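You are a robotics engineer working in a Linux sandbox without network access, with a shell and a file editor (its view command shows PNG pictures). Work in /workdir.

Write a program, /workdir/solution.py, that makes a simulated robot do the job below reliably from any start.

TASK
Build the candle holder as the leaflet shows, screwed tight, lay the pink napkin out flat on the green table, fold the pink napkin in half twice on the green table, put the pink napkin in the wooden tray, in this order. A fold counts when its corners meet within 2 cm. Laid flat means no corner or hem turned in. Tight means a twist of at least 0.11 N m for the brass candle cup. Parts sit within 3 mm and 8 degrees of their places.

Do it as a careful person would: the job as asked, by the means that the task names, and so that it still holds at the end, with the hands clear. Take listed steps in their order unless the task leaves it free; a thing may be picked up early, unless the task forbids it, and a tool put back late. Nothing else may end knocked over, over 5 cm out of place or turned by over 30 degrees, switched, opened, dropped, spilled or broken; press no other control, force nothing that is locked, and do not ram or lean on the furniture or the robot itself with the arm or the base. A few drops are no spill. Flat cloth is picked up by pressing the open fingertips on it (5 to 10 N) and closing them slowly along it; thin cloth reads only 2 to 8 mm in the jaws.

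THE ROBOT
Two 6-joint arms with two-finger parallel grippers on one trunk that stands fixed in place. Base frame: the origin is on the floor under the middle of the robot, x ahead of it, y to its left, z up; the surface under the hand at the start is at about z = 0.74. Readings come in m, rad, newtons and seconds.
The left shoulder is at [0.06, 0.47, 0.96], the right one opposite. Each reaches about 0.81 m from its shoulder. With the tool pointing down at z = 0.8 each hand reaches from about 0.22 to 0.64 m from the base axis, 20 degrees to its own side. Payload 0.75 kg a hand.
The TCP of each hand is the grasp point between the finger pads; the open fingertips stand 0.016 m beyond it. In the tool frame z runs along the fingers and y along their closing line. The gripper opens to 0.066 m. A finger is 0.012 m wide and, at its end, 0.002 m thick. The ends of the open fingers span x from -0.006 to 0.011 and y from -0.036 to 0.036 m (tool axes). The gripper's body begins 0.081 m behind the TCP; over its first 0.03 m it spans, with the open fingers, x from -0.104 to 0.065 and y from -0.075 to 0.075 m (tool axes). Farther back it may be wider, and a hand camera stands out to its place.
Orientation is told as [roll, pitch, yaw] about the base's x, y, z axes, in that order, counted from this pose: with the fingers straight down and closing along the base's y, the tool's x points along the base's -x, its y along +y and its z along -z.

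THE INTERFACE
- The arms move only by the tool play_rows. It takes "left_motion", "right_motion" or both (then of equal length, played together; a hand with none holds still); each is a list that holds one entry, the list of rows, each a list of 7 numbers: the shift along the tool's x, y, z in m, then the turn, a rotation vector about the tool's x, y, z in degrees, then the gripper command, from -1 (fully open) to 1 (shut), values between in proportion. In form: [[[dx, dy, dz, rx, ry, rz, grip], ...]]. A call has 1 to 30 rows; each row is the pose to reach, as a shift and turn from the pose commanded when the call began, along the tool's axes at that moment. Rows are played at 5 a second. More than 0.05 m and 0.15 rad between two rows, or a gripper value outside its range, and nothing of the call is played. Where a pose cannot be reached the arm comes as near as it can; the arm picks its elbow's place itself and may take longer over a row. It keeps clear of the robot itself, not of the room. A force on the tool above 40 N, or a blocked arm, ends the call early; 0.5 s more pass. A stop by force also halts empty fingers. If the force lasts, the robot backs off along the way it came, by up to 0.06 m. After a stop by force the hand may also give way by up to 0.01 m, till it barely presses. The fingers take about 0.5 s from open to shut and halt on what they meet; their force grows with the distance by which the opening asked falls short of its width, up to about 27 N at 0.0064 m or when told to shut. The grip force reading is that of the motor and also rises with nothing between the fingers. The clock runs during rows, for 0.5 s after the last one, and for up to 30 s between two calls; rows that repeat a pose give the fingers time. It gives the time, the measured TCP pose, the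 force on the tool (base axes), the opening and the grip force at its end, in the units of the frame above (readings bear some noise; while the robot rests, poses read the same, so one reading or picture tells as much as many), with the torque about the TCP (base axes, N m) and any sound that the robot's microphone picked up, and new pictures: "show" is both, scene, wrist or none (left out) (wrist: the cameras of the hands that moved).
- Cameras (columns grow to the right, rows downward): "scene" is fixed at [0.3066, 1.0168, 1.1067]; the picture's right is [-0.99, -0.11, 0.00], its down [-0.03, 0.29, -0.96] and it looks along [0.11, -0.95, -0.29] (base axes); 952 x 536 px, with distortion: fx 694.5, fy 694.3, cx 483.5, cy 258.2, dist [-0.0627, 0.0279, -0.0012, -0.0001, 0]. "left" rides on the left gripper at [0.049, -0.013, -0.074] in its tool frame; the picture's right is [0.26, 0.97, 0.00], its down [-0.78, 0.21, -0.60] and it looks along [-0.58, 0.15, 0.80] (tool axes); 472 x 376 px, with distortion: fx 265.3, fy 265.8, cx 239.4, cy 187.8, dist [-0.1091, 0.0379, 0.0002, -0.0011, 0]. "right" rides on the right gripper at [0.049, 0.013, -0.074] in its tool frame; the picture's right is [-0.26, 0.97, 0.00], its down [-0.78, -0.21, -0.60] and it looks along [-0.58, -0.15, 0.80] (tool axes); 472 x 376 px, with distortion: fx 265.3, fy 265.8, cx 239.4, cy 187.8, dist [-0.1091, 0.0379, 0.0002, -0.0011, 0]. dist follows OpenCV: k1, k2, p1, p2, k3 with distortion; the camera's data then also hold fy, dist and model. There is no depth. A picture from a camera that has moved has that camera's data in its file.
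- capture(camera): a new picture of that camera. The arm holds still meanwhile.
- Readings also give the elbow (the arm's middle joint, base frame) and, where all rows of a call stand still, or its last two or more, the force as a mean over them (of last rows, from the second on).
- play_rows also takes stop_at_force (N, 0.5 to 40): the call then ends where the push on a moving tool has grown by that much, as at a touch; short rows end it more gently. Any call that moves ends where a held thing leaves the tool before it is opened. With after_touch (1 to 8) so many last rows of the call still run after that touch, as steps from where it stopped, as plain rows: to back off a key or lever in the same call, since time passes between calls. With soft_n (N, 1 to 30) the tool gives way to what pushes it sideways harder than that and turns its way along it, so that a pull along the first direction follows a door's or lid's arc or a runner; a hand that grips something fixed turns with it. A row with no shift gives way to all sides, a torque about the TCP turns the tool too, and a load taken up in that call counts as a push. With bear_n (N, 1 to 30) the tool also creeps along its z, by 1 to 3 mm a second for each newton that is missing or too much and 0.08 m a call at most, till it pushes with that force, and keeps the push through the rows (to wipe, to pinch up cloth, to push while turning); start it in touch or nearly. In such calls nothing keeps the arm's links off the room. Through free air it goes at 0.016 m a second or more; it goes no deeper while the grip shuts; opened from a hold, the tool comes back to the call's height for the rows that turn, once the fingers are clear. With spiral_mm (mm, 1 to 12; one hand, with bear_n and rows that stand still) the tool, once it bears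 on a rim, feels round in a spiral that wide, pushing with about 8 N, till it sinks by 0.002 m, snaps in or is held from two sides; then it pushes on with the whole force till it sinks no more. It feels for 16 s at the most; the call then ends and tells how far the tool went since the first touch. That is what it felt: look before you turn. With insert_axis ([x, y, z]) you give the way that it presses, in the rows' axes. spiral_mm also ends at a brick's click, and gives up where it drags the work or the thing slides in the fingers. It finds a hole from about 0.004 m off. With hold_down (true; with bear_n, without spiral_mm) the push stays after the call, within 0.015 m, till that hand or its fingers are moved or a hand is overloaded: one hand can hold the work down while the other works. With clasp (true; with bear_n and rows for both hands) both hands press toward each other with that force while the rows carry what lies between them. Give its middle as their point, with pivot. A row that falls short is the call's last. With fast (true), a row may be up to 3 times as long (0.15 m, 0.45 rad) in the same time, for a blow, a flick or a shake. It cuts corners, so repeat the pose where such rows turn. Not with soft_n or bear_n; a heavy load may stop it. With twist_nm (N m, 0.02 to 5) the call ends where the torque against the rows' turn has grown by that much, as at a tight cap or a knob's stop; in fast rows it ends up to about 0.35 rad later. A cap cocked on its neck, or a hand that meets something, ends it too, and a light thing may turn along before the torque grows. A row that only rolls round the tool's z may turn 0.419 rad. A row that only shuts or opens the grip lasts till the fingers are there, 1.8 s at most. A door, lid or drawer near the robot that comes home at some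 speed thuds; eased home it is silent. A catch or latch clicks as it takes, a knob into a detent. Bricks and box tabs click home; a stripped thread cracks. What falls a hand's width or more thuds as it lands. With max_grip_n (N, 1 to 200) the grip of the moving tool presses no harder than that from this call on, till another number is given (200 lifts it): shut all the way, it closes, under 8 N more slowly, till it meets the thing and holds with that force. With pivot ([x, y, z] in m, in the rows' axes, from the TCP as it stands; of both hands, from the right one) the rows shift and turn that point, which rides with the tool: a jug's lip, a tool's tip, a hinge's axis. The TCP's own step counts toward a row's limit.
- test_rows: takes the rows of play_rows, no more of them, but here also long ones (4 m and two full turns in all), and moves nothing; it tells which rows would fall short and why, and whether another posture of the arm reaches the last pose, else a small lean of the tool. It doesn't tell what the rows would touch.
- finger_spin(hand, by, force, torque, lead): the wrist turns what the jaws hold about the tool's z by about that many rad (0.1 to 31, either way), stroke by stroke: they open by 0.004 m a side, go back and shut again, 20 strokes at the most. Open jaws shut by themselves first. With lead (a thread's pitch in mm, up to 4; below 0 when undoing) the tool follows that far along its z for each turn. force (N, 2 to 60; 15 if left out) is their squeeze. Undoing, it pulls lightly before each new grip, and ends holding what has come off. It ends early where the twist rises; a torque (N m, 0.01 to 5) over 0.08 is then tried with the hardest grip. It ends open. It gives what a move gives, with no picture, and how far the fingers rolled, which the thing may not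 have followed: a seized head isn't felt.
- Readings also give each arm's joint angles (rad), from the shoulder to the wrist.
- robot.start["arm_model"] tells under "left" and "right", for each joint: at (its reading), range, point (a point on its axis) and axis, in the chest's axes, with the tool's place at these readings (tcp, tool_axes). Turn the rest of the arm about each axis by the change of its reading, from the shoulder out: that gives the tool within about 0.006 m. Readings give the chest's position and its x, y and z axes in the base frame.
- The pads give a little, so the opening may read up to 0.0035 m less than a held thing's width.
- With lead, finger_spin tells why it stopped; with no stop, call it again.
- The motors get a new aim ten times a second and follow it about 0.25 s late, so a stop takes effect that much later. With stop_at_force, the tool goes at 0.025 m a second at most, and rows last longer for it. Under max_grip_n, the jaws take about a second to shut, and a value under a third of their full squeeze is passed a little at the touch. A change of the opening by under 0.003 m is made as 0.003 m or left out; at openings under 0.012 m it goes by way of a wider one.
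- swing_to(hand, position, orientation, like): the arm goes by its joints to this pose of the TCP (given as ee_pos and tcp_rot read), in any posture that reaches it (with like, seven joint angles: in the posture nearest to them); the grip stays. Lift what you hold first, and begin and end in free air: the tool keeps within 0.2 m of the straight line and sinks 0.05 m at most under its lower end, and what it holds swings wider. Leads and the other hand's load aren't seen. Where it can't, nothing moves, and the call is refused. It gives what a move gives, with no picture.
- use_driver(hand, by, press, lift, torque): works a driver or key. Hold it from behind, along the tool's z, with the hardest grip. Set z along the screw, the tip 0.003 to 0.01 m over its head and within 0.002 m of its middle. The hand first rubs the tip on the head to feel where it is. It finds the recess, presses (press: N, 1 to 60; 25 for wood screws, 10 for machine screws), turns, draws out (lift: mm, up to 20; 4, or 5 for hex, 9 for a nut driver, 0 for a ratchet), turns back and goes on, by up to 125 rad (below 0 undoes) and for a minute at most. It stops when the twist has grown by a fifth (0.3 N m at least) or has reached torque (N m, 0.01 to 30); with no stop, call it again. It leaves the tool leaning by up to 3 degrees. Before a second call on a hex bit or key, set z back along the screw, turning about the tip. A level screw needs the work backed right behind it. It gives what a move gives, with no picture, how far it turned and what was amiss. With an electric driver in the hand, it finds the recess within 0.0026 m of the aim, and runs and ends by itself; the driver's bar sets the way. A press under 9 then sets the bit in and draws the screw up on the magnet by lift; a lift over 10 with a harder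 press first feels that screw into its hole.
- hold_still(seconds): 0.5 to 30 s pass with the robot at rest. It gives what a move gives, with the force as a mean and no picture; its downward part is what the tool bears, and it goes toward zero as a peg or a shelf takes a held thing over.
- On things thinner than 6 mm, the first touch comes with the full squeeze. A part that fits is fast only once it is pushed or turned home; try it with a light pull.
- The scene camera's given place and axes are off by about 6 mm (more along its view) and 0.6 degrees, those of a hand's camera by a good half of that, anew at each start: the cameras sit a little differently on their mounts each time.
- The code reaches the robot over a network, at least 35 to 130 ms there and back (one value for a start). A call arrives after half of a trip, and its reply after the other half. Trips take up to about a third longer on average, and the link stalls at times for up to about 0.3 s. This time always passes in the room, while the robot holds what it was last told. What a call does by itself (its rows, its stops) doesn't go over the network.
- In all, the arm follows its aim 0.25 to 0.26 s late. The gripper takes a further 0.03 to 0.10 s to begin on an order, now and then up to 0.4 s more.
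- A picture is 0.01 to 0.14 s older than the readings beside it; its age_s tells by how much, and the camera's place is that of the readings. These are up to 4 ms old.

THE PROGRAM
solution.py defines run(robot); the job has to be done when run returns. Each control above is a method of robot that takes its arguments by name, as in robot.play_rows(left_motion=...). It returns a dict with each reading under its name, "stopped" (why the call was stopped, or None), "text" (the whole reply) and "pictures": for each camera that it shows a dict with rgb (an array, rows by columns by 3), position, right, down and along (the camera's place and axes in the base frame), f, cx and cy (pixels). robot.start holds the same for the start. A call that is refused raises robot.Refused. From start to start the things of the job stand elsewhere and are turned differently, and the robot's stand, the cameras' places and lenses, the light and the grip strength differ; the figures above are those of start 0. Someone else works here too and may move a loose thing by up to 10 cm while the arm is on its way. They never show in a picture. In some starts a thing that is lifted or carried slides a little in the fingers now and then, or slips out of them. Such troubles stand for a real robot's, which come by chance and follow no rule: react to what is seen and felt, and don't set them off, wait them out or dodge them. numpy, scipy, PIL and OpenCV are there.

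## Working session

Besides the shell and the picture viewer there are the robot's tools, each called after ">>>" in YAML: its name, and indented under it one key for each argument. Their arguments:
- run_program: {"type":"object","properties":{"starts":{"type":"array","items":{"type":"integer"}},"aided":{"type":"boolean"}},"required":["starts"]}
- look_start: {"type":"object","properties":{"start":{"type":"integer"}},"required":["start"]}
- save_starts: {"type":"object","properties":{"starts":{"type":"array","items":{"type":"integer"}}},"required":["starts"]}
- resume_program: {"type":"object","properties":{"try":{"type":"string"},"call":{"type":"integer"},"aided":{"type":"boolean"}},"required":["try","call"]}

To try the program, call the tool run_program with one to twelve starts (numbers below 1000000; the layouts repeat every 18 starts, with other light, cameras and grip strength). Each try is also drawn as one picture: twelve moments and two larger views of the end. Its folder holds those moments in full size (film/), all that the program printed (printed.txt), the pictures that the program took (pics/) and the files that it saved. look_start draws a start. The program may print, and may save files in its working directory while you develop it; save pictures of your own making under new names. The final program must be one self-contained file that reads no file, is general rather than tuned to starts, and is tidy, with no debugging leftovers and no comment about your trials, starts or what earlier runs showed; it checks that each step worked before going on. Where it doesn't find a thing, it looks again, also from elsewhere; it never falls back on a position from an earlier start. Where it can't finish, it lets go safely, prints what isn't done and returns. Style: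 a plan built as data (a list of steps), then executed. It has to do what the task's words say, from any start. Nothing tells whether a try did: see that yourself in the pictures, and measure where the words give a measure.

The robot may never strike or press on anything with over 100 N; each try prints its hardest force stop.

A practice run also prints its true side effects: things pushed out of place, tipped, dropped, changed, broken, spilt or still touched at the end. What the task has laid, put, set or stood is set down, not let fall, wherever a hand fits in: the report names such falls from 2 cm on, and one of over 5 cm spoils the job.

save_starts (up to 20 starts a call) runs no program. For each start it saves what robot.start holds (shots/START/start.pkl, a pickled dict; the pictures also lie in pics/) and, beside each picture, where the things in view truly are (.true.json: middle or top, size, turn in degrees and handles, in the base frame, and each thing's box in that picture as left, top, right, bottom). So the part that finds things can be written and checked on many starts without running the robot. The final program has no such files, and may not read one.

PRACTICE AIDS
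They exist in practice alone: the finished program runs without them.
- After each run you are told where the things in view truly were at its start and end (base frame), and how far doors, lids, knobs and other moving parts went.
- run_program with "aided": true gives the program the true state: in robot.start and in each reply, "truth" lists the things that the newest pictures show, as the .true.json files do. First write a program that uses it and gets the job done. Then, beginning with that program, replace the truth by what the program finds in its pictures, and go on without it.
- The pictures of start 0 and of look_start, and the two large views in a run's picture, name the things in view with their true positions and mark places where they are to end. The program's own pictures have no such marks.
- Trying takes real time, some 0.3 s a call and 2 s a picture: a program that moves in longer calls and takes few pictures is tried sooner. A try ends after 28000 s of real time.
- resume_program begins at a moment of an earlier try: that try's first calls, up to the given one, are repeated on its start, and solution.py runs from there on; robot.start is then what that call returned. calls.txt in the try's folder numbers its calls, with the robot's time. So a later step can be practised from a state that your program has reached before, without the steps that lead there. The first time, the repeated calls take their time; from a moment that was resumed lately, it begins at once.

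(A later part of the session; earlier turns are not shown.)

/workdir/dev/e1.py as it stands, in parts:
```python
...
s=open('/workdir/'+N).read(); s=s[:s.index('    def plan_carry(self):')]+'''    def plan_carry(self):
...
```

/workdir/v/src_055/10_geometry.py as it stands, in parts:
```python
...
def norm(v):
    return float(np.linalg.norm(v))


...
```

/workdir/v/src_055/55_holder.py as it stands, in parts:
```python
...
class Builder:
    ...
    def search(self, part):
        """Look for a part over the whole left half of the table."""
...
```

>>> run_program:
  starts: [18,20,21,23,24,25,26,27,30,31,32,34]
  aided: true

```text
start 18: the program ran to its end; ended at 726 s after 472 calls; force stops 0; side effects: none; picture: runs/055_start18/film.png
truly, at the start (base frame, m): birch foot middle [0.34, 0.11, 0.769], turned 27.0 degrees; teal leaf collar middle [0.314, 0.32, 0.746], turned -104.0 degrees; red berry ring middle [0.574, 0.222, 0.746], turned -105.0 degrees; brass drip dish middle [0.546, 0.342, 0.745], turned 35.0 degrees; short red candle middle [0.521, 0.132, 0.777], turned -77.0 degrees; brass candle cup middle [0.457, 0.314, 0.755], turned -61.0 degrees; pink napkin middle [0.392, -0.111, 0.756], its own corners [[0.423, -0.071, 0.741], [0.474, -0.135, 0.748], [0.366, -0.219, 0.741], [0.285, -0.035, 0.742]], 33% lying open; green table top [0.555, -0.05, 0.74], turned -90.0 degrees; wooden tray top [0.403, -0.402, 0.745], turned -85.0 degrees; candle holder leaflet middle [0.746, 0.178, 0.873], turned -94.0 degrees; wooden tray middle [0.403, -0.402, 0.754], turned -85.0 degrees
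truly, at the end (base frame, m): birch foot middle [0.419, 0.38, 0.769], turned 168.0 degrees; teal leaf collar middle [0.419, 0.379, 0.77], turned 17.0 degrees; red berry ring middle [0.419, 0.379, 0.782], turned -8.0 degrees; brass drip dish middle [0.419, 0.379, 0.793], turned 141.0 degrees; short red candle middle [0.419, 0.38, 0.839], turned -65.0 degrees; brass candle cup middle [0.419, 0.38, 0.805], turned 118.0 degrees; pink napkin middle [0.406, -0.419, 0.749], its own corners [[0.321, -0.347, 0.746], [0.326, -0.355, 0.751], [0.328, -0.349, 0.751], [0.326, -0.343, 0.746]], 26% lying open; green table top [0.555, -0.05, 0.74], turned -90.0 degrees; wooden tray top [0.403, -0.406, 0.745], turned -85.0 degrees; wooden tray middle [0.403, -0.406, 0.754], turned -85.0 degrees; twine roll middle [0.385, -0.65, 0.759], turned -90.0 degrees; brown mailer left inner wall middle [0.36, -0.756, 0.741], turned to -0.0 degrees (shut 90.0, open 0.0)
truly, parts that move: brown mailer left inner wall turns from 90 (shut) to 0 (open) degrees: -0 at the start, -0 to -0 on the way, -0 at the end; brown mailer left outer wall turns from 90 (shut) to 0 (open) degrees: -0 at the start, -0 to -0 on the way, -0 at the end; brown mailer left back ear turns from 90 (shut) to 0 (open) degrees: 0 at the start, 0 to 0 on the way, 0 at the end; brown mailer left lid wing turns from 90 (shut) to 0 (open) degrees: 0 at the start, 0 to 0 on the way, 0 at the end; brown mailer left front ear turns from 90 (shut) to 0 (open) degrees: -0 at the start, -0 to -0 on the way, -0 at the end
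left: [] rt 1773

start 20: the program ran to its end; ended at 1024 s after 675 calls; force stops 0; side effects: none; picture: runs/055_start20/film.png
truly, at the start (base frame, m): birch foot middle [0.494, 0.38, 0.769], turned -92.0 degrees; teal leaf collar middle [0.328, 0.376, 0.746], turned 147.0 degrees; red berry ring middle [0.496, 0.157, 0.746], turned -157.0 degrees; brass drip dish middle [0.332, 0.208, 0.745], turned -169.0 degrees; short red candle middle [0.576, 0.413, 0.777], turned 138.0 degrees; brass candle cup middle [0.549, 0.519, 0.755], turned 139.0 degrees; pink napkin middle [0.437, 0.021, 0.758], its own corners [[0.461, 0.062, 0.741], [0.519, 0.013, 0.741], [0.425, -0.079, 0.741], [0.335, 0.081, 0.742]], 30% lying open; green table top [0.555, 0.05, 0.74], turned -90.0 degrees; wooden tray top [0.39, -0.316, 0.745], turned -90.0 degrees; wooden tray middle [0.39, -0.316, 0.754], turned -90.0 degrees; candle holder leaflet middle [0.77, 0.264, 0.873], turned -85.0 degrees
truly, at the end (base frame, m): birch foot middle [0.46, 0.468, 0.769], turned -79.0 degrees; teal leaf collar middle [0.46, 0.467, 0.77], turned 160.0 degrees; red berry ring middle [0.46, 0.469, 0.782], turned -131.0 degrees; brass drip dish middle [0.459, 0.468, 0.793], turned -125.0 degrees; short red candle middle [0.46, 0.467, 0.839], turned 134.0 degrees; brass candle cup middle [0.46, 0.468, 0.805], turned 110.0 degrees; pink napkin middle [0.385, -0.331, 0.75], its own corners [[0.289, -0.265, 0.747], [0.287, -0.273, 0.746], [0.31, -0.272, 0.748], [0.311, -0.258, 0.747]], 26% lying open; green table top [0.555, 0.05, 0.74], turned -90.0 degrees; wooden tray top [0.39, -0.316, 0.745], turned -90.0 degrees; wooden tray middle [0.39, -0.316, 0.754], turned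 -90.0 degrees; twine roll middle [0.385, -0.55, 0.759], turned -90.0 degrees; brown mailer left inner wall middle [0.36, -0.656, 0.741], turned to -0.0 degrees (shut 90.0, open 0.0); brown mailer left wall top middle [0.36, -0.685, 0.741], turned to -0.0 degrees (shut 90.0, open 0.0); brown mailer left outer wall middle [0.36, -0.715, 0.741], turned to -0.0 degrees (shut 90.0, open 0.0); brown mailer left front ear middle [0.283, -0.723, 0.741], turned to -0.0 degrees (shut 90.0, open 0.0); brown mailer left back ear middle [0.437, -0.723, 0.741], turned to 0.0 degrees (shut 90.0, open 0.0)
truly, parts that move: brown mailer left inner wall turns from 90 (shut) to 0 (open) degrees: -0 at the start, -0 to -0 on the way, -0 at the end; brown mailer left wall top turns from 90 (shut) to 0 (open) degrees: -0 at the start, -0 to -0 on the way, -0 at the end; brown mailer left outer wall turns from 90 (shut) to 0 (open) degrees: -0 at the start, -0 to -0 on the way, -0 at the end; brown mailer left back ear turns from 90 (shut) to 0 (open) degrees: 0 at the start, 0 to 0 on the way, 0 at the end; brown mailer left front ear turns from 90 (shut) to 0 (open) degrees: -0 at the start, -0 to -0 on the way, -0 at the end; brown mailer left lid wing turns from 90 (shut) to 0 (open) degrees: 0 at the start, 0 to 0 on the way, 0 at the end; light switch rocker turns from -7 (shut) to 7 (open) degrees: 7 at the start, 7 to 7 on the way, 7 at the end
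fold the napkin in half again: the corners of the napkin do not meet
fold the napkin in half again: the fingers have not got the crease
left: ['late'] rt 2959

start 21: the program ran to its end; ended at 691 s after 469 calls; force stops 0; side effects: none; picture: runs/055_start21/film.png
truly, at the start (base frame, m): birch foot middle [0.587, 0.339, 0.769], turned -2.0 degrees; teal leaf collar middle [0.454, 0.228, 0.746], turned -114.0 degrees; red berry ring middle [0.567, 0.087, 0.746], turned 49.0 degrees; brass drip dish middle [0.445, 0.102, 0.745], turned -145.0 degrees; short red candle middle [0.449, 0.388, 0.777], turned -85.0 degrees; brass candle cup middle [0.457, 0.333, 0.755], turned 110.0 degrees; pink napkin middle [0.46, -0.018, 0.759], its own corners [[0.499, -0.012, 0.741], [0.526, -0.081, 0.753], [0.409, -0.156, 0.741], [0.419, 0.048, 0.741]], 28% lying open; green table top [0.605, -0.05, 0.74], turned -90.0 degrees; wooden tray top [0.429, -0.395, 0.745], turned -101.0 degrees; wooden tray middle [0.429, -0.395, 0.754], turned -101.0 degrees
truly, at the end (base frame, m): birch foot middle [0.346, 0.374, 0.769], turned -13.0 degrees; teal leaf collar middle [0.347, 0.374, 0.77], turned -108.0 degrees; red berry ring middle [0.347, 0.374, 0.782], turned 49.0 degrees; brass drip dish middle [0.346, 0.374, 0.793], turned -129.0 degrees; short red candle middle [0.346, 0.374, 0.839], turned -93.0 degrees; brass candle cup middle [0.346, 0.374, 0.805], turned 157.0 degrees; pink napkin middle [0.441, -0.392, 0.749], its own corners [[0.359, -0.31, 0.747], [0.364, -0.327, 0.75], [0.371, -0.307, 0.747], [0.382, -0.326, 0.747]], 25% lying open; green table top [0.605, -0.05, 0.74], turned -90.0 degrees; wooden tray top [0.429, -0.395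, 0.745], turned -101.0 degrees; wooden tray middle [0.429, -0.395, 0.754], turned -101.0 degrees; twine roll middle [0.435, -0.65, 0.759], turned -90.0 degrees; brown mailer left inner wall middle [0.41, -0.756, 0.741], turned to -0.0 degrees (shut 90.0, open 0.0)
truly, parts that move: brown mailer left inner wall turns from 90 (shut) to 0 (open) degrees: -0 at the start, -0 to -0 on the way, -0 at the end; light switch rocker turns from -7 (shut) to 7 (open) degrees: 7 at the start, 7 to 7 on the way, 7 at the end; brown mailer left wall top turns from 90 (shut) to 0 (open) degrees: -0 at the start, -0 to -0 on the way, -0 at the end; brown mailer left outer wall turns from 90 (shut) to 0 (open) degrees: -0 at the start, -0 to -0 on the way, -0 at the end; brown mailer left back ear turns from 90 (shut) to 0 (open) degrees: 0 at the start, 0 to 0 on the way, 0 at the end; brown mailer left lid wing turns from 90 (shut) to 0 (open) degrees: 0 at the start, 0 to 0 on the way, 0 at the end; brown mailer left front ear turns from 90 (shut) to 0 (open) degrees: -0 at the start, -0 to -0 on the way, -0 at the end
left: [] rt 1620

start 23: the program ran to its end; ended at 1217 s after 807 calls; force stops 1, the hardest at 40 N; side effects: none; picture: runs/055_start23/film.png
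truly, at the start (base frame, m): birch foot middle [0.624, 0.282, 0.769], turned 152.0 degrees; teal leaf collar middle [0.5, 0.438, 0.746], turned -76.0 degrees; red berry ring middle [0.619, 0.469, 0.746], turned -21.0 degrees; brass drip dish middle [0.523, 0.169, 0.745], turned -74.0 degrees; short red candle middle [0.349, 0.163, 0.777], turned 31.0 degrees; brass candle cup middle [0.319, 0.274, 0.755], turned -46.0 degrees; pink napkin middle [0.407, 0.047, 0.757], its own corners [[0.439, 0.079, 0.741], [0.494, 0.032, 0.754], [0.424, -0.095, 0.741], [0.311, 0.089, 0.74]], 31% lying open; green table top [0.605, 0.05, 0.74], turned -90.0 degrees; wooden tray top [0.567, -0.311, 0.745], turned -89.0 degrees; wooden tray middle [0.567, -0.311, 0.754], turned -89.0 degrees
truly, at the end (base frame, m): birch foot middle [0.354, 0.475, 0.769], turned 164.0 degrees; teal leaf collar middle [0.355, 0.475, 0.77], turned -64.0 degrees; red berry ring middle [0.355, 0.476, 0.782], turned -31.0 degrees; brass drip dish middle [0.355, 0.475, 0.793], turned -43.0 degrees; short red candle middle [0.354, 0.475, 0.839], turned 68.0 degrees; brass candle cup middle [0.354, 0.475, 0.805], turned 151.0 degrees; pink napkin middle [0.444, 0.014, 0.742], its own corners [[0.284, -0.148, 0.751], [0.287, 0.162, 0.751], [0.574, 0.177, 0.745], [0.59, -0.132, 0.741]], 92% lying open; green table top [0.605, 0.05, 0.74], turned -90.0 degrees; wooden tray top [0.567, -0.311, 0.745], turned -89.0 degrees; twine roll middle [0.435, -0.55, 0.759], turned -90.0 degrees; brown mailer left inner wall middle [0.41, -0.656, 0.741], turned to -0.0 degrees (shut 90.0, open 0.0); brown mailer left wall top middle [0.41, -0.685, 0.741], turned to -0.0 degrees (shut 90.0, open 0.0); wooden tray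 middle [0.567, -0.311, 0.754], turned -89.0 degrees; brown mailer left front ear middle [0.334, -0.723, 0.741], turned to -0.0 degrees (shut 90.0, open 0.0); brown mailer left outer wall middle [0.41, -0.715, 0.741], turned to -0.0 degrees (shut 90.0, open 0.0); brown mailer left back ear middle [0.487, -0.723, 0.741], turned to 0.0 degrees (shut 90.0, open 0.0)
truly, parts that move: brown mailer left inner wall turns from 90 (shut) to 0 (open) degrees: -0 at the start, -0 to -0 on the way, -0 at the end; brown mailer left wall top turns from 90 (shut) to 0 (open) degrees: -0 at the start, -0 to -0 on the way, -0 at the end; brown mailer left outer wall turns from 90 (shut) to 0 (open) degrees: -0 at the start, -0 to -0 on the way, -0 at the end; brown mailer left front ear turns from 90 (shut) to 0 (open) degrees: -0 at the start, -0 to -0 on the way, -0 at the end; brown mailer left back ear turns from 90 (shut) to 0 (open) degrees: 0 at the start, 0 to 0 on the way, 0 at the end; light switch rocker turns from -7 (shut) to 7 (open) degrees: 7 at the start, 7 to 7 on the way, 7 at the end
set the foot where there is room: the birch foot has moved
put the berry ring on the stud: the berry ring does not go on
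screw the candle cup tight: the candle cup has slipped out
screw the candle cup tight: the candle cup does not lie as it seemed to
fold the napkin in half again: the corners of the napkin do not meet
left: ['late'] rt 2947

start 24: the program ran to its end; ended at 929 s after 610 calls; force stops 0; side effects: none; picture: runs/055_start24/film.png
truly, at the start (base frame, m): birch foot middle [0.39, 0.253, 0.769], turned -79.0 degrees; teal leaf collar middle [0.25, 0.284, 0.746], turned -81.0 degrees; red berry ring middle [0.466, 0.056, 0.746], turned 14.0 degrees; brass drip dish middle [0.333, 0.105, 0.745], turned -177.0 degrees; short red candle middle [0.484, 0.171, 0.777], turned -26.0 degrees; brass candle cup middle [0.436, 0.392, 0.755], turned 123.0 degrees; pink napkin middle [0.427, -0.026, 0.758], its own corners [[0.476, 0.001, 0.74], [0.49, -0.053, 0.752], [0.463, -0.104, 0.752], [0.35, 0.053, 0.741]], 27% lying open; green table top [0.505, -0.05, 0.74], turned -90.0 degrees; wooden tray top [0.431, -0.39, 0.745], turned -91.0 degrees; candle holder leaflet middle [0.677, 0.095, 0.873], turned -74.0 degrees; wooden tray middle [0.431, -0.39, 0.754], turned -91.0 degrees
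truly, at the end (base frame, m): birch foot middle [0.342, 0.385, 0.769], turned -75.0 degrees; teal leaf collar middle [0.342, 0.384, 0.77], turned -129.0 degrees; red berry ring middle [0.342, 0.385, 0.782], turned 34.0 degrees; brass drip dish middle [0.342, 0.384, 0.793], turned -142.0 degrees; short red candle middle [0.342, 0.384, 0.839], turned 48.0 degrees; brass candle cup middle [0.342, 0.385, 0.805], turned 58.0 degrees; pink napkin middle [0.389, 0.058, 0.743], its own corners [[0.423, 0.218, 0.743], [0.497, -0.061, 0.741], [0.492, -0.077, 0.741], [0.432, 0.22, 0.745]], 47% lying open; green table top [0.505, -0.05, 0.74], turned -90.0 degrees; wooden tray top [0.431, -0.39, 0.745], turned -91.0 degrees; wooden tray middle [0.431, -0.39, 0.754], turned -91.0 degrees; twine roll middle [0.335, -0.65, 0.759], turned -90.0 degrees; brown mailer left inner wall middle [0.31, -0.756, 0.741], turned to -0.0 degrees (shut 90.0, open 0.0)
truly, parts that move: brown mailer left inner wall turns from 90 (shut) to 0 (open) degrees: -0 at the start, -0 to -0 on the way, -0 at the end; light switch rocker turns from -7 (shut) to 7 (open) degrees: 7 at the start, 7 to 7 on the way, 7 at the end
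screw the candle cup tight: the candle cup has slipped out
fold the napkin in half again: the fingers have not got the crease
fold the napkin in half again: the fingers have not got the crease
fold the napkin in half again: the fingers have not got the crease
fold the napkin in half again: the fingers have not got the crease
fold the napkin in half again: the fingers have not got the crease
fold the napkin in half again: the fingers have not got the crease
fold the napkin in half again: the fingers have not got the crease
fold the napkin in half again: the fingers have not got both layers
left: ['fold the napkin in half again'] rt 2557

start 25: the program ran to its end; ended at 1056 s after 688 calls; force stops 0; side effects: none; picture: runs/055_start25/film.png
truly, at the start (base frame, m): birch foot middle [0.457, 0.227, 0.769], turned 21.0 degrees; teal leaf collar middle [0.386, 0.474, 0.746], turned -121.0 degrees; red berry ring middle [0.578, 0.172, 0.746], turned 115.0 degrees; brass drip dish middle [0.331, 0.192, 0.745], turned -72.0 degrees; short red candle middle [0.632, 0.487, 0.777], turned 43.0 degrees; brass candle cup middle [0.425, 0.367, 0.755], turned -97.0 degrees; pink napkin middle [0.501, 0.007, 0.756], its own corners [[0.537, 0.042, 0.741], [0.578, 0.01, 0.766], [0.527, -0.135, 0.741], [0.387, 0.06, 0.741]], 32% lying open; green table top [0.605, 0.05, 0.74], turned -90.0 degrees; wooden tray top [0.449, -0.289, 0.745], turned -95.0 degrees; wooden tray middle [0.449, -0.289, 0.754], turned -95.0 degrees
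truly, at the end (base frame, m): birch foot middle [0.527, 0.478, 0.769], turned 49.0 degrees; teal leaf collar middle [0.528, 0.478, 0.77], turned -125.0 degrees; red berry ring middle [0.527, 0.478, 0.782], turned 125.0 degrees; brass drip dish middle [0.527, 0.478, 0.793], turned -30.0 degrees; short red candle middle [0.527, 0.478, 0.839], turned -95.0 degrees; brass candle cup middle [0.527, 0.478, 0.805], turned -103.0 degrees; pink napkin middle [0.454, -0.297, 0.751], its own corners [[0.385, -0.211, 0.752], [0.399, -0.207, 0.746], [0.39, -0.213, 0.747], [0.402, -0.229, 0.747]], 24% lying open; green table top [0.605, 0.05, 0.74], turned -90.0 degrees; wooden tray top [0.449, -0.289, 0.745], turned -95.0 degrees; twine roll middle [0.435, -0.55, 0.759], turned -90.0 degrees; wooden tray middle [0.449, -0.289, 0.754], turned -95.0 degrees; brown mailer left inner wall middle [0.41, -0.656, 0.741], turned to -0.0 degrees (shut 90.0, open 0.0); brown mailer left wall top middle [0.41, -0.685, 0.741], turned to -0.0 degrees (shut 90.0, open 0.0); brown mailer left front ear middle [0.333, -0.723, 0.741], turned to -0.0 degrees (shut 90.0, open 0.0); brown mailer left outer wall middle [0.41, -0.715, 0.741], turned to -0.0 degrees (shut 90.0, open 0.0)
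truly, parts that move: brown mailer left inner wall turns from 90 (shut) to 0 (open) degrees: -0 at the start, -0 to -0 on the way, -0 at the end; brown mailer left wall top turns from 90 (shut) to 0 (open) degrees: -0 at the start, -0 to -0 on the way, -0 at the end; brown mailer left outer wall turns from 90 (shut) to 0 (open) degrees: -0 at the start, -0 to -0 on the way, -0 at the end; brown mailer left front ear turns from 90 (shut) to 0 (open) degrees: -0 at the start, -0 to -0 on the way, -0 at the end; brown mailer left back ear turns from 90 (shut) to 0 (open) degrees: 0 at the start, 0 to 0 on the way, 0 at the end; light switch rocker turns from -7 (shut) to 7 (open) degrees: 7 at the start, 7 to 7 on the way, 7 at the end; brown mailer left lid wing turns from 90 (shut) to 0 (open) degrees: 0 at the start, 0 to 0 on the way, 0 at the end
lay the napkin out flat: the fingers have not got the napkin
lay the napkin out flat: the fingers have not got the napkin
lay the napkin out flat: the fingers have not got the napkin
left: [] rt 2620

start 26: the program ran to its end; ended at 1133 s after 706 calls; force stops 0; side effects: none; picture: runs/055_start26/film.png
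truly, at the start (base frame, m): birch foot middle [0.457, 0.055, 0.769], turned -153.0 degrees; teal leaf collar middle [0.311, 0.305, 0.746], turned -101.0 degrees; red berry ring middle [0.562, 0.299, 0.746], turned 172.0 degrees; brass drip dish middle [0.446, 0.27, 0.745], turned -42.0 degrees; short red candle middle [0.33, 0.073, 0.777], turned 80.0 degrees; brass candle cup middle [0.35, 0.183, 0.755], turned 28.0 degrees; pink napkin middle [0.396, -0.125, 0.755], its own corners [[0.437, -0.086, 0.741], [0.496, -0.144, 0.756], [0.392, -0.232, 0.741], [0.307, -0.022, 0.741]], 36% lying open; green table top [0.555, -0.1, 0.74], turned -90.0 degrees; wooden tray top [0.446, -0.436, 0.745], turned -89.0 degrees; wooden tray middle [0.446, -0.436, 0.754], turned -89.0 degrees
truly, at the end (base frame, m): birch foot middle [0.49, 0.336, 0.769], turned -130.0 degrees; teal leaf collar middle [0.489, 0.335, 0.77], turned -86.0 degrees; red berry ring middle [0.489, 0.335, 0.782], turned 176.0 degrees; brass drip dish middle [0.489, 0.335, 0.793], turned 0.0 degrees; short red candle middle [0.49, 0.335, 0.839], turned 118.0 degrees; brass candle cup middle [0.49, 0.336, 0.805], turned -26.0 degrees; pink napkin middle [0.452, -0.453, 0.749], its own corners [[0.37, -0.389, 0.749], [0.373, -0.386, 0.748], [0.373, -0.38, 0.746], [0.368, -0.382, 0.746]], 26% lying open; green table top [0.555, -0.1, 0.74], turned -90.0 degrees; wooden tray top [0.446, -0.436, 0.745], turned -89.0 degrees; wooden tray middle [0.446, -0.436, 0.754], turned -89.0 degrees; twine roll middle [0.385, -0.7, 0.759], turned -90.0 degrees
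truly, parts that move: light switch rocker turns from -7 (shut) to 7 (open) degrees: 7 at the start, 7 to 7 on the way, 7 at the end; brown mailer left inner wall turns from 90 (shut) to 0 (open) degrees: -0 at the start, -0 to -0 on the way, -0 at the end; brown mailer left wall top turns from 90 (shut) to 0 (open) degrees: -0 at the start, -0 to -0 on the way, -0 at the end; brown mailer left back ear turns from 90 (shut) to 0 (open) degrees: 0 at the start, 0 to 0 on the way, 0 at the end; brown mailer left lid wing turns from 90 (shut) to 0 (open) degrees: 0 at the start, 0 to 0 on the way, 0 at the end; brown mailer left outer wall turns from 90 (shut) to 0 (open) degrees: -0 at the start, -0 to -0 on the way, -0 at the end; brown mailer left front ear turns from 90 (shut) to 0 (open) degrees: -0 at the start, -0 to -0 on the way, -0 at the end
put the leaf collar on the stud: the leaf collar has moved
screw the candle cup tight: the holder has moved
lay the napkin out flat: the fingers have not got the napkin
fold the napkin in half again: the corners of the napkin do not meet
left: ['late'] rt 3052

start 27: the program ran to its end; ended at 808 s after 589 calls; force stops 0; side effects: none; picture: runs/055_start27/film.png
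truly, at the start (base frame, m): birch foot middle [0.479, 0.275, 0.769], turned -108.0 degrees; teal leaf collar middle [0.327, 0.338, 0.746], turned 96.0 degrees; red berry ring middle [0.481, 0.393, 0.746], turned 123.0 degrees; brass drip dish middle [0.394, 0.071, 0.745], turned -84.0 degrees; short red candle middle [0.558, 0.081, 0.777], turned 172.0 degrees; brass candle cup middle [0.596, 0.234, 0.755], turned -175.0 degrees; pink napkin middle [0.5, -0.087, 0.756], its own corners [[0.547, -0.079, 0.741], [0.578, -0.128, 0.754], [0.5, -0.239, 0.741], [0.414, -0.015, 0.741]], 36% lying open; green table top [0.605, -0.05, 0.74], turned -90.0 degrees; wooden tray top [0.56, -0.402, 0.745], turned -88.0 degrees
truly, at the end (base frame, m): birch foot middle [0.455, 0.38, 0.769], turned 6.0 degrees; teal leaf collar middle [0.454, 0.381, 0.77], turned -145.0 degrees; red berry ring middle [0.454, 0.381, 0.782], turned -143.0 degrees; brass drip dish middle [0.454, 0.381, 0.793], turned 47.0 degrees; short red candle middle [0.455, 0.38, 0.839], turned -166.0 degrees; brass candle cup middle [0.455, 0.38, 0.805], turned -88.0 degrees; pink napkin middle [0.563, -0.403, 0.752], its own corners [[0.482, -0.33, 0.746], [0.483, -0.338, 0.751], [0.482, -0.328, 0.751], [0.485, -0.328, 0.746]], 22% lying open; green table top [0.605, -0.05, 0.74], turned -90.0 degrees; wooden tray top [0.56, -0.402, 0.745], turned -88.0 degrees; twine roll middle [0.435, -0.65, 0.759], turned -90.0 degrees; wooden tray middle [0.56, -0.402, 0.754], turned -88.0 degrees; brown mailer left inner wall middle [0.41, -0.756, 0.741], turned to -0.0 degrees (shut 90.0, open 0.0)
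truly, parts that move: brown mailer left inner wall turns from 90 (shut) to 0 (open) degrees: -0 at the start, -0 to -0 on the way, -0 at the end; light switch rocker turns from -7 (shut) to 7 (open) degrees: 7 at the start, 7 to 7 on the way, 7 at the end; brown mailer left wall top turns from 90 (shut) to 0 (open) degrees: -0 at the start, -0 to -0 on the way, -0 at the end; brown mailer left lid wing turns from 90 (shut) to 0 (open) degrees: 0 at the start, 0 to 0 on the way, 0 at the end; brown mailer left back ear turns from 90 (shut) to 0 (open) degrees: 0 at the start, 0 to 0 on the way, 0 at the end; brown mailer left outer wall turns from 90 (shut) to 0 (open) degrees: -0 at the start, -0 to -0 on the way, -0 at the end
put the berry ring on the stud: the berry ring is not where it was seen
put the berry ring on the stud: the berry ring is not where it was seen
put the berry ring on the stud: the berry ring is not where it was seen
put the berry ring on the stud: the berry ring is not where it was seen
left: [] rt 1835

start 30: the program ran to its end; ended at 864 s after 550 calls; force stops 0; side effects: none; picture: runs/055_start30/film.png
truly, at the start (base frame, m): birch foot middle [0.391, 0.404, 0.769], turned 174.0 degrees; teal leaf collar middle [0.595, 0.418, 0.746], turned -109.0 degrees; red berry ring middle [0.554, 0.164, 0.746], turned -48.0 degrees; brass drip dish middle [0.466, 0.51, 0.745], turned -7.0 degrees; short red candle middle [0.305, 0.396, 0.777], turned -42.0 degrees; brass candle cup middle [0.479, 0.44, 0.755], turned -90.0 degrees; pink napkin middle [0.43, 0.069, 0.757], its own corners [[0.481, 0.059, 0.741], [0.511, 0.013, 0.747], [0.474, 0.011, 0.771], [0.349, 0.174, 0.744]], 30% lying open; green table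 top [0.555, 0.1, 0.74], turned -90.0 degrees; wooden tray top [0.468, -0.23, 0.745], turned -76.0 degrees; wooden tray middle [0.468, -0.23, 0.754], turned -76.0 degrees; candle holder leaflet middle [0.775, 0.313, 0.873], turned -91.0 degrees
truly, at the end (base frame, m): birch foot middle [0.341, 0.518, 0.769], turned -173.0 degrees; teal leaf collar middle [0.34, 0.517, 0.77], turned -110.0 degrees; red berry ring middle [0.34, 0.517, 0.782], turned -4.0 degrees; brass drip dish middle [0.34, 0.518, 0.793], turned -92.0 degrees; short red candle middle [0.341, 0.518, 0.839], turned -16.0 degrees; brass candle cup middle [0.341, 0.518, 0.805], turned -106.0 degrees; pink napkin middle [0.454, 0.1, 0.742], its own corners [[0.525, 0.252, 0.741], [0.55, -0.038, 0.741], [0.55, -0.042, 0.741], [0.508, 0.27, 0.741]], 49% lying open; green table top [0.555, 0.1, 0.74], turned -90.0 degrees; wooden tray top [0.468, -0.23, 0.745], turned -76.0 degrees; twine roll middle [0.385, -0.5, 0.759], turned -90.0 degrees; brown mailer left inner wall middle [0.36, -0.606, 0.741], turned to -0.0 degrees (shut 90.0, open 0.0); brown mailer left wall top middle [0.36, -0.635, 0.741], turned to -0.0 degrees (shut 90.0, open 0.0); wooden tray middle [0.468, -0.23, 0.754], turned -76.0 degrees; brown mailer left front ear middle [0.284, -0.673, 0.741], turned to -0.0 degrees (shut 90.0, open 0.0); brown mailer left outer wall middle [0.36, -0.665, 0.741], turned to -0.0 degrees (shut 90.0, open 0.0); brown mailer left back ear middle [0.437, -0.673, 0.741], turned to 0.0 degrees (shut 90.0, open 0.0)
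truly, parts that move: brown mailer left inner wall turns from 90 (shut) to 0 (open) degrees: -0 at the start, -0 to -0 on the way, -0 at the end; brown mailer left wall top turns from 90 (shut) to 0 (open) degrees: -0 at the start, -0 to -0 on the way, -0 at the end; brown mailer left outer wall turns from 90 (shut) to 0 (open) degrees: -0 at the start, -0 to -0 on the way, -0 at the end; brown mailer left back ear turns from 90 (shut) to 0 (open) degrees: 0 at the start, 0 to 0 on the way, 0 at the end; brown mailer left lid wing turns from 90 (shut) to 0 (open) degrees: 0 at the start, 0 to 0 on the way, 0 at the end; brown mailer front wall turns from 90 (shut) to 0 (open) degrees: 0 at the start, 0 to 0 on the way, 0 at the end; brown mailer left front ear turns from 90 (shut) to 0 (open) degrees: -0 at the start, -0 to -0 on the way, -0 at the end; light switch rocker turns from -7 (shut) to 7 (open) degrees: 7 at the start, 7 to 7 on the way, 7 at the end
put the leaf collar on the stud: the leaf collar has moved
fold the napkin in half again: the fingers have not got the crease
fold the napkin in half again: the fingers have not got the crease
fold the napkin in half again: the fingers have not got the crease
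fold the napkin in half again: the fingers have not got the crease
fold the napkin in half again: the fingers have not got the crease
fold the napkin in half again: the fingers have not got the crease
fold the napkin in half again: the fingers have not got the crease
fold the napkin in half again: the fingers have not got the crease
left: ['fold the napkin in half again'] rt 2418

start 31: the program ran to its end; ended at 658 s after 456 calls; force stops 0; side effects: none; picture: runs/055_start31/film.png
truly, at the start (base frame, m): birch foot middle [0.528, 0.526, 0.769], turned -125.0 degrees; teal leaf collar middle [0.362, 0.512, 0.746], turned 64.0 degrees; red berry ring middle [0.465, 0.328, 0.746], turned 173.0 degrees; brass drip dish middle [0.369, 0.298, 0.745], turned 163.0 degrees; short red candle middle [0.575, 0.21, 0.777], turned -12.0 degrees; brass candle cup middle [0.598, 0.317, 0.755], turned -51.0 degrees; pink napkin middle [0.385, 0.081, 0.755], its own corners [[0.416, 0.125, 0.741], [0.468, 0.048, 0.741], [0.415, -0.065, 0.741], [0.269, 0.148, 0.741]], 36% lying open; green table top [0.555, 0.1, 0.74], turned -90.0 degrees; wooden tray top [0.528, -0.218, 0.745], turned -97.0 degrees; wooden tray middle [0.528, -0.218, 0.754], turned -97.0 degrees
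truly, at the end (base frame, m): birch foot middle [0.512, 0.526, 0.769], turned -145.0 degrees; teal leaf collar middle [0.513, 0.527, 0.77], turned 43.0 degrees; red berry ring middle [0.513, 0.527, 0.782], turned -172.0 degrees; brass drip dish middle [0.513, 0.527, 0.793], turned 180.0 degrees; short red candle middle [0.513, 0.526, 0.839], turned 2.0 degrees; brass candle cup middle [0.512, 0.526, 0.805], turned -8.0 degrees; pink napkin middle [0.533, -0.224, 0.751], its own corners [[0.461, -0.137, 0.746], [0.463, -0.152, 0.749], [0.47, -0.136, 0.748], [0.464, -0.137, 0.747]], 25% lying open; green table top [0.555, 0.1, 0.74], turned -90.0 degrees; wooden tray top [0.528, -0.218, 0.745], turned -97.0 degrees; twine roll middle [0.385, -0.5, 0.759], turned -90.0 degrees; brown mailer left inner wall middle [0.36, -0.606, 0.741], turned to -0.0 degrees (shut 90.0, open 0.0); brown mailer left wall top middle [0.36, -0.635, 0.741], turned to -0.0 degrees (shut 90.0, open 0.0); brown mailer left outer wall middle [0.36, -0.665, 0.741], turned to -0.0 degrees (shut 90.0, open 0.0); brown mailer left front ear middle [0.283, -0.673, 0.741], turned to -0.0 degrees (shut 90.0, open 0.0); brown mailer left back ear middle [0.437, -0.673, 0.741], turned to 0.0 degrees (shut 90.0, open 0.0); wooden tray middle [0.528, -0.218, 0.754], turned -97.0 degrees
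truly, parts that move: brown mailer left inner wall turns from 90 (shut) to 0 (open) degrees: -0 at the start, -0 to -0 on the way, -0 at the end; brown mailer left wall top turns from 90 (shut) to 0 (open) degrees: -0 at the start, -0 to -0 on the way, -0 at the end; brown mailer left outer wall turns from 90 (shut) to 0 (open) degrees: -0 at the start, -0 to -0 on the way, -0 at the end; brown mailer left back ear turns from 90 (shut) to 0 (open) degrees: 0 at the start, 0 to 0 on the way, 0 at the end; brown mailer left front ear turns from 90 (shut) to 0 (open) degrees: -0 at the start, -0 to -0 on the way, -0 at the end; brown mailer left lid wing turns from 90 (shut) to 0 (open) degrees: 0 at the start, 0 to 0 on the way, 0 at the end
left: [] rt 1579

start 32: the program ran to its end; ended at 614 s after 415 calls; force stops 0; side effects: none; picture: runs/055_start32/film.png
truly, at the start (base frame, m): birch foot middle [0.431, 0.345, 0.769], turned -78.0 degrees; teal leaf collar middle [0.402, 0.498, 0.746], turned -152.0 degrees; red berry ring middle [0.584, 0.364, 0.746], turned 172.0 degrees; brass drip dish middle [0.399, 0.23, 0.745], turned 144.0 degrees; short red candle middle [0.445, 0.155, 0.777], turned 35.0 degrees; brass candle cup middle [0.333, 0.161, 0.755], turned -90.0 degrees; pink napkin middle [0.505, 0.067, 0.755], its own corners [[0.533, 0.104, 0.74], [0.593, 0.052, 0.745], [0.506, -0.049, 0.741], [0.392, 0.139, 0.741]], 36% lying open; green table top [0.605, 0.05, 0.74], turned -90.0 degrees; wooden tray top [0.51, -0.269, 0.745], turned -86.0 degrees; wooden tray middle [0.51, -0.269, 0.754], turned -86.0 degrees
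truly, at the end (base frame, m): birch foot middle [0.528, 0.478, 0.769], turned -64.0 degrees; teal leaf collar middle [0.529, 0.478, 0.77], turned -164.0 degrees; red berry ring middle [0.528, 0.478, 0.782], turned -123.0 degrees; brass drip dish middle [0.529, 0.478, 0.793], turned 172.0 degrees; short red candle middle [0.528, 0.478, 0.839], turned 103.0 degrees; brass candle cup middle [0.528, 0.478, 0.805], turned -57.0 degrees; pink napkin middle [0.51, -0.262, 0.75], its own corners [[0.409, -0.196, 0.746], [0.435, -0.216, 0.749], [0.434, -0.21, 0.748], [0.41, -0.191, 0.746]], 27% lying open; green table top [0.605, 0.05, 0.74], turned -90.0 degrees; wooden tray top [0.51, -0.269, 0.745], turned -86.0 degrees; twine roll middle [0.435, -0.55, 0.759], turned -90.0 degrees; wooden tray middle [0.51, -0.269, 0.754], turned -86.0 degrees; brown mailer left inner wall middle [0.41, -0.656, 0.741], turned to -0.0 degrees (shut 90.0, open 0.0); brown mailer left wall top middle [0.41, -0.685, 0.741], turned to -0.0 degrees (shut 90.0, open 0.0); brown mailer left front ear middle [0.333, -0.723, 0.741], turned to -0.0 degrees (shut 90.0, open 0.0); brown mailer left outer wall middle [0.41, -0.715, 0.741], turned to -0.0 degrees (shut 90.0, open 0.0)
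truly, parts that move: brown mailer left inner wall turns from 90 (shut) to 0 (open) degrees: -0 at the start, -0 to -0 on the way, -0 at the end; brown mailer left wall top turns from 90 (shut) to 0 (open) degrees: -0 at the start, -0 to -0 on the way, -0 at the end; brown mailer left outer wall turns from 90 (shut) to 0 (open) degrees: -0 at the start, -0 to -0 on the way, -0 at the end; brown mailer left front ear turns from 90 (shut) to 0 (open) degrees: -0 at the start, -0 to -0 on the way, -0 at the end; brown mailer left back ear turns from 90 (shut) to 0 (open) degrees: 0 at the start, 0 to 0 on the way, 0 at the end; brown mailer left lid wing turns from 90 (shut) to 0 (open) degrees: 0 at the start, 0 to 0 on the way, 0 at the end
left: [] rt 1449

start 34: the program ran to its end; ended at 543 s after 408 calls; force stops 0; side effects: ch cup is still touched; picture: runs/055_start34/film.png
truly, at the start (base frame, m): birch foot middle [0.485, 0.17, 0.769], turned 164.0 degrees; teal leaf collar middle [0.333, 0.221, 0.746], turned -95.0 degrees; red berry ring middle [0.606, 0.28, 0.746], turned -107.0 degrees; brass drip dish middle [0.656, 0.125, 0.745], turned 173.0 degrees; short red candle middle [0.442, 0.367, 0.777], turned 166.0 degrees; brass candle cup middle [0.421, 0.283, 0.755], turned 83.0 degrees; pink napkin middle [0.468, -0.038, 0.753], its own corners [[0.507, -0.007, 0.741], [0.555, -0.074, 0.741], [0.447, -0.2, 0.741], [0.356, 0.052, 0.741]], 39% lying open; green table top [0.605, -0.05, 0.74], turned -90.0 degrees; wooden tray top [0.411, -0.364, 0.745], turned -94.0 degrees; wooden tray middle [0.411, -0.364, 0.754], turned -94.0 degrees
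truly, at the end (base frame, m): birch foot middle [0.337, 0.387, 0.769], turned -178.0 degrees; teal leaf collar middle [0.337, 0.388, 0.77], turned -68.0 degrees; red berry ring middle [0.337, 0.388, 0.782], turned -105.0 degrees; brass drip dish middle [0.337, 0.387, 0.793], turned -133.0 degrees; short red candle middle [0.441, 0.367, 0.777], turned 166.0 degrees; brass candle cup middle [0.314, 0.415, 0.998], turned -166.0 degrees; pink napkin middle [0.468, -0.038, 0.753], its own corners [[0.507, -0.007, 0.741], [0.555, -0.074, 0.741], [0.447, -0.2, 0.741], [0.356, 0.052, 0.741]], 39% lying open; green table top [0.605, -0.05, 0.74], turned -90.0 degrees; wooden tray top [0.411, -0.364, 0.745], turned -94.0 degrees; wooden tray middle [0.411, -0.364, 0.754], turned -94.0 degrees; twine roll middle [0.435, -0.65, 0.759], turned -90.0 degrees; brown mailer left inner wall middle [0.41, -0.756, 0.741], turned to -0.0 degrees (shut 90.0, open 0.0)
truly, parts that move: brown mailer left inner wall turns from 90 (shut) to 0 (open) degrees: -0 at the start, -0 to -0 on the way, -0 at the end
screw the candle cup tight: the candle cup has slipped out
screw the candle cup tight: the candle cup does not lie as it seemed to
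screw the candle cup tight: the candle cup does not lie as it seemed to
screw the candle cup tight: the candle cup does not lie as it seemed to
screw the candle cup tight: the candle cup does not lie as it seemed to
screw the candle cup tight: the candle cup does not lie as it seemed to
screw the candle cup tight: no free spot is in reach
left: ['screw the candle cup tight'] rt 838
set down the part in the hand: no free spot is in reach
```

```bash
cd /workdir; cat > dev/a1.py <<'E'
"""per start: corner gaps at each LOOK after fold steps and while carrying to the tray"""
import sys,re,glob,numpy as np,ast
for d in sorted(glob.glob(f'/workdir/runs/{sys.argv[1]}_start*'),key=lambda s:int(s.split('start')[1])):
    if len(sys.argv)>2 and d.split('start')[1] not in sys.argv[2:]: continue
    out=[];step=''
    for l in open(d+'/dev.txt'):
        if l.startswith('W STEP'): step=l[7:].strip()
        m=re.search(r'\[\[.*\]\]$',l.strip())
        if m and (l.startswith('LOOK') or (l.startswith('W carried') and 'tray' in step)):
            c=np.array(ast.literal_eval(m.group(0)),float); D=np.linalg.norm(c[:,None]-c[None],axis=2)
            sz=re.findall(r'\[([\d\. ]+)\]',l)
            if step=='fold the napkin in half': 
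                p=np.sort(D[np.triu_indices(4,1)])[:2]; out.append(f'F1 {p.round().astype(int).tolist()} sz[{sz[2]}]')
            elif 'again' in step: out.append(f'F2 {D.max():.0f} sz[{sz[2]}]')
            elif 'in the tray' in step: out.append(f'{"T" if l.startswith("LOOK") else "c"}{D.max():.0f}'+(f' sz[{sz[2]}]' if l.startswith('LOOK') else ''))
        if l.startswith('W sweep'): out.append('s')
        if l.startswith('W pinch') and 'tray' in step: out.append('w'+l.split('[')[-1].strip()[:-1])
    print(d.split('start')[1],' '.join(out))
E
python3 dev/a1.py 055
```

```text
18 s s F1 [7, 11] sz[166. 329.] F2 12 sz[171. 166.] w0.0023 c9 c8 c12 T13 sz[169. 167.]
20 s s s F1 [8, 9] sz[168. 329.] F2 156 sz[210. 200.] s s s F1 [7, 10] sz[168. 333.] F2 309 sz[173. 327.] F2 23 sz[166. 159.] w0.0029 c25 c26 c29 T28 sz[189. 172.]
21 s s F1 [5, 20] sz[170. 330.] F2 34 sz[171. 165.] w0.0027 c28 c27 c29 T28 sz[175. 169.]
23 s s s F1 [7, 18] sz[167. 330.] F2 117 sz[195. 201.] s s s s s s
24 s s F1 [5, 5] sz[167. 333.] F2 309 sz[169. 334.] F2 309 sz[170. 333.] F2 305 sz[171. 332.] F2 301 sz[172. 331.] F2 299 sz[171. 331.] F2 301 sz[172. 330.] F2 301 sz[173. 330.]
25 s s s s s s s s s F1 [8, 14] sz[169. 327.] F2 31 sz[166. 162.] w0.0029 c25 c25 c25 T25 sz[167. 164.]
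26 s s s F1 [3, 7] sz[166. 328.] F2 121 sz[202. 206.] s s s s F1 [2, 11] sz[162. 329.] F2 13 sz[168. 161.] w0.0022 c7 c8 c8 T10 sz[168. 170.]
27 s F1 [7, 24] sz[162. 329.] F2 28 sz[167. 162.] w0.003 c14 c13 c10 T11 sz[166. 162.]
30 s s F1 [2, 6] sz[166. 331.] F2 316 sz[167. 330.] F2 322 sz[168. 331.] F2 319 sz[171. 331.] F2 315 sz[170. 331.] F2 318 sz[167. 331.] F2 318 sz[170. 331.] F2 316 sz[168. 330.]
31 s F1 [7, 8] sz[168. 327.] F2 18 sz[172. 167.] w0.003 c22 c21 c19 T17 sz[179. 165.]
32 s F1 [7, 11] sz[168. 329.] F2 7 sz[167. 163.] w0.0014 c28 c30 c35 T35 sz[181. 175.]
34 
```

```bash
cd /workdir; for s in 24 30; do echo == $s; awk '/STEP fold the napkin in half again/{f=1} f' runs/055_start$s/dev.txt | grep -E '^W|^LOOK' | cut -c1-190 | head -36; done
```

```text
== 24
W STEP fold the napkin in half again
W fold (array([0.3686, 0.0475]), -1.2838710460857718) (array([0.4375, 0.02  ]), -0.9) 0.141 [[-0.0, 0.2, 0.2, 0.2, 0.2, 0.2, 0.2, 0.2], [-0.5, -0.3, -0.3, -0.3, -0.3, -0.3, -0.3, -0.3]] [0.7
W line left [-0.0043 -0.0065]
W line right [-0.0019 -0.0042]
W e [array([ 1.5, -0.3,  3.2]), array([-0.5,  0.7,  0.4])]
W pinch [0.0156] [0.0] [0.0]
W AGAIN the fingers have not got the crease
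W STEP fold the napkin in half again
LOOK 478 rt 1536 area 0.518 [158. 327. 157. 305.] [349. 357.] [169. 334.] [ 3.  4.  3. 10.] True 0.5 0.753 [[477, 235, 3], [567, -53, 1], [565, -57, 1], [479, 240, 3]]
W fold (array([0.3732, 0.0518]), -1.296943605060103) (array([0.4375, 0.02  ]), -1.0) 0.138 [[-0.1, 0.1, 0.1, 0.1, 0.1, 0.1, 0.1, 0.1], [-0.6, -0.4, -0.3, -0.3, -0.3, -0.3, -0.3, -0.3]] [0.7,
W line left [-0.0044 -0.0064]
W line right [-0.0025 -0.0059]
W e [array([-0.3,  0.6,  3.2]), array([-0.3,  0.3,  0.2])]
W pinch [0.0155] [0.0] [0.0]
W AGAIN the fingers have not got the crease
W STEP fold the napkin in half again
LOOK 495 rt 1611 area 0.516 [158. 324. 157. 303.] [346. 355.] [170. 333.] [ 0.  6.  6. 10.] True 0.5 0.754 [[478, 236, 4], [569, -50, 1], [566, -56, 1], [479, 241, 4]]
W fold (array([0.3743, 0.0529]), -1.2991152631262513) (array([0.4375, 0.02  ]), -1.0) 0.139 [[-0.1, 0.1, 0.1, 0.1, 0.1, 0.1, 0.1, 0.1], [-0.6, -0.4, -0.3, -0.3, -0.3, -0.3, -0.3, -0.3]] [0.7
W line left [-0.0043 -0.0033]
W line right [-0.0013 -0.0066]
W e [array([ 0.3, -0.5,  3.3]), array([-1.2,  0.4,  0.7])]
W pinch [0.016] [0.0] [0.0]
W AGAIN the fingers have not got the crease
W STEP fold the napkin in half again
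LOOK 512 rt 1706 area 0.512 [158. 322. 155. 297.] [344. 350.] [171. 332.] [1. 7. 3. 8.] True 0.5 0.756 [[479, 236, 4], [571, -42, 1], [568, -51, 1], [481, 241, 3]]
W fold (array([0.3742, 0.0545]), -1.286657145349672) (array([0.4375, 0.02  ]), -1.0) 0.139 [[-0.1, 0.1, 0.1, 0.1, 0.1, 0.1, 0.1, 0.1], [-0.6, -0.4, -0.3, -0.3, -0.3, -0.3, -0.3, -0.3]] [0.7,
W line left [-0.0041 -0.0038]
W line right [-0.0011 -0.0071]
W e [array([-0.1,  1.1,  3.3]), array([-0.6, -0.6,  0.3])]
W pinch [0.0162] [0.0] [0.0]
W AGAIN the fingers have not got the crease
W STEP fold the napkin in half again
LOOK 529 rt 1914 area 0.51 [162. 322. 155. 294.] [342. 350.] [172. 331.] [4. 7. 4. 7.] True 0.5 0.756 [[487, 234, 4], [573, -39, 2], [570, -47, 1], [488, 243, 4]]
W fold (array([0.3758, 0.0583]), -1.305639258782889) (array([0.4375, 0.02  ]), -1.0) 0.137 [[-0.1, 0.1, 0.1, 0.1, 0.1, 0.1, 0.1, 0.1], [-0.6, -0.4, -0.3, -0.3, -0.3, -0.3, -0.3, -0.3]] [0.7,
W line left [-0.0025 -0.0059]
W line right [-0.0011 -0.0075]
== 30
W STEP fold the napkin in half again
W fold (array([0.3771, 0.0795]), -1.389607579464867) (array([0.4625, 0.036 ]), -0.9) 0.133 [[-0.0, 0.1, 0.1, 0.1, 0.1, 0.1, 0.1, 0.1], [-0.5, -0.4, -0.4, -0.4, -0.4, -0.4, -0.4, -0.4]] [0.7,
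W line left [ 0.0002 -0.001 ]
W line right [-0.0032 -0.0047]
W e [array([-1.6, -1.9, -0.7]), array([-0.7, -1.1,  0.7])]
W e [array([ 2.8,  1.1, -0.9]), array([-0.6, -1.1,  0.6])]
W pinch [0.016] [0.0] [0.0]
W AGAIN the fingers have not got the crease
W STEP fold the napkin in half again
LOOK 429 rt 1449 area 0.501 [156. 324. 156. 295.] [340. 352.] [167. 330.] [ 5.  4.  7. 10.] True 0.5 0.752 [[499, 262, 1], [560, -28, 1], [556, -40, 1], [495, 270, 1]]
W fold (array([0.3756, 0.0829]), -1.387000211599625) (array([0.45 , 0.036]), -0.9) 0.137 [[-0.0, 0.1, 0.1, 0.1, 0.1, 0.1, 0.1, 0.1], [-0.5, -0.4, -0.4, -0.4, -0.4, -0.4, -0.4, -0.4]] [0.7, 0
W line left [-0.0019 -0.0009]
W line right [-0.0019 -0.0064]
W e [array([-0.9, -1.4, -0.7]), array([-0.5, -0.2,  0.3])]
W pinch [0.016] [0.0] [0.0]
W AGAIN the fingers have not got the crease
W STEP fold the napkin in half again
LOOK 446 rt 1567 area 0.508 [160. 321. 156. 298.] [340. 355.] [168. 331.] [ 7.  3.  6. 10.] True 0.51 0.752 [[498, 265, 1], [559, -27, 1], [556, -41, 1], [490, 274, 1]]
W fold (array([0.3749, 0.084 ]), -1.3721059505711388) (array([0.45 , 0.036]), -0.9) 0.136 [[0.1, 0.1, 0.1, 0.1, 0.1, 0.1, 0.1, 0.1], [-0.4, -0.4, -0.4, -0.4, -0.4, -0.4, -0.4, -0.4]] [0.7, 0
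W line left [-0.001  -0.0053]
W line right [-0.0009 -0.0058]
W e [array([-0.3, -1.3, -0.6]), array([-0.5, -0.8,  0.5])]
W pinch [0.0152] [0.0] [0.0]
W AGAIN the fingers have not got the crease
W STEP fold the napkin in half again
LOOK 463 rt 1645 area 0.507 [152. 317. 157. 297.] [334. 353.] [171. 331.] [10.  4.  3. 10.] True 0.5 0.756 [[505, 259, 1], [560, -25, 2], [558, -36, 1], [489, 275, 1]]
W fold (array([0.3764, 0.0863]), -1.3924795490291655) (array([0.45 , 0.036]), -0.9) 0.139 [[-0.0, 0.1, 0.1, 0.1, 0.1, 0.1, 0.1, 0.1], [-0.5, -0.4, -0.4, -0.4, -0.4, -0.4, -0.4, -0.4]] [0.7, 
W line left [-0.0021 -0.0055]
W line right [-0.0007 -0.0072]
W e [array([-2.2, -1.5, -0.8]), array([ 0.8,  0.1, -0.1])]
W pinch [0.0155] [0.0] [0.0]
W AGAIN the fingers have not got the crease
W STEP fold the napkin in half again
LOOK 480 rt 1727 area 0.501 [158. 319. 154. 290.] [336. 348.] [170. 331.] [12.  3.  7.  8.] True 0.5 0.758 [[508, 258, 1], [560, -29, 1], [559, -37, 1], [495, 271, 1]]
W fold (array([0.3776, 0.0868]), -1.4171370251929094) (array([0.45 , 0.036]), -0.9) 0.137 [[-0.0, 0.1, 0.1, 0.1, 0.1, 0.1, 0.1, 0.1], [-0.5, -0.4, -0.4, -0.4, -0.4, -0.4, -0.4, -0.4]] [0.7, 
W line left [ 0.0002 -0.001 ]
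```

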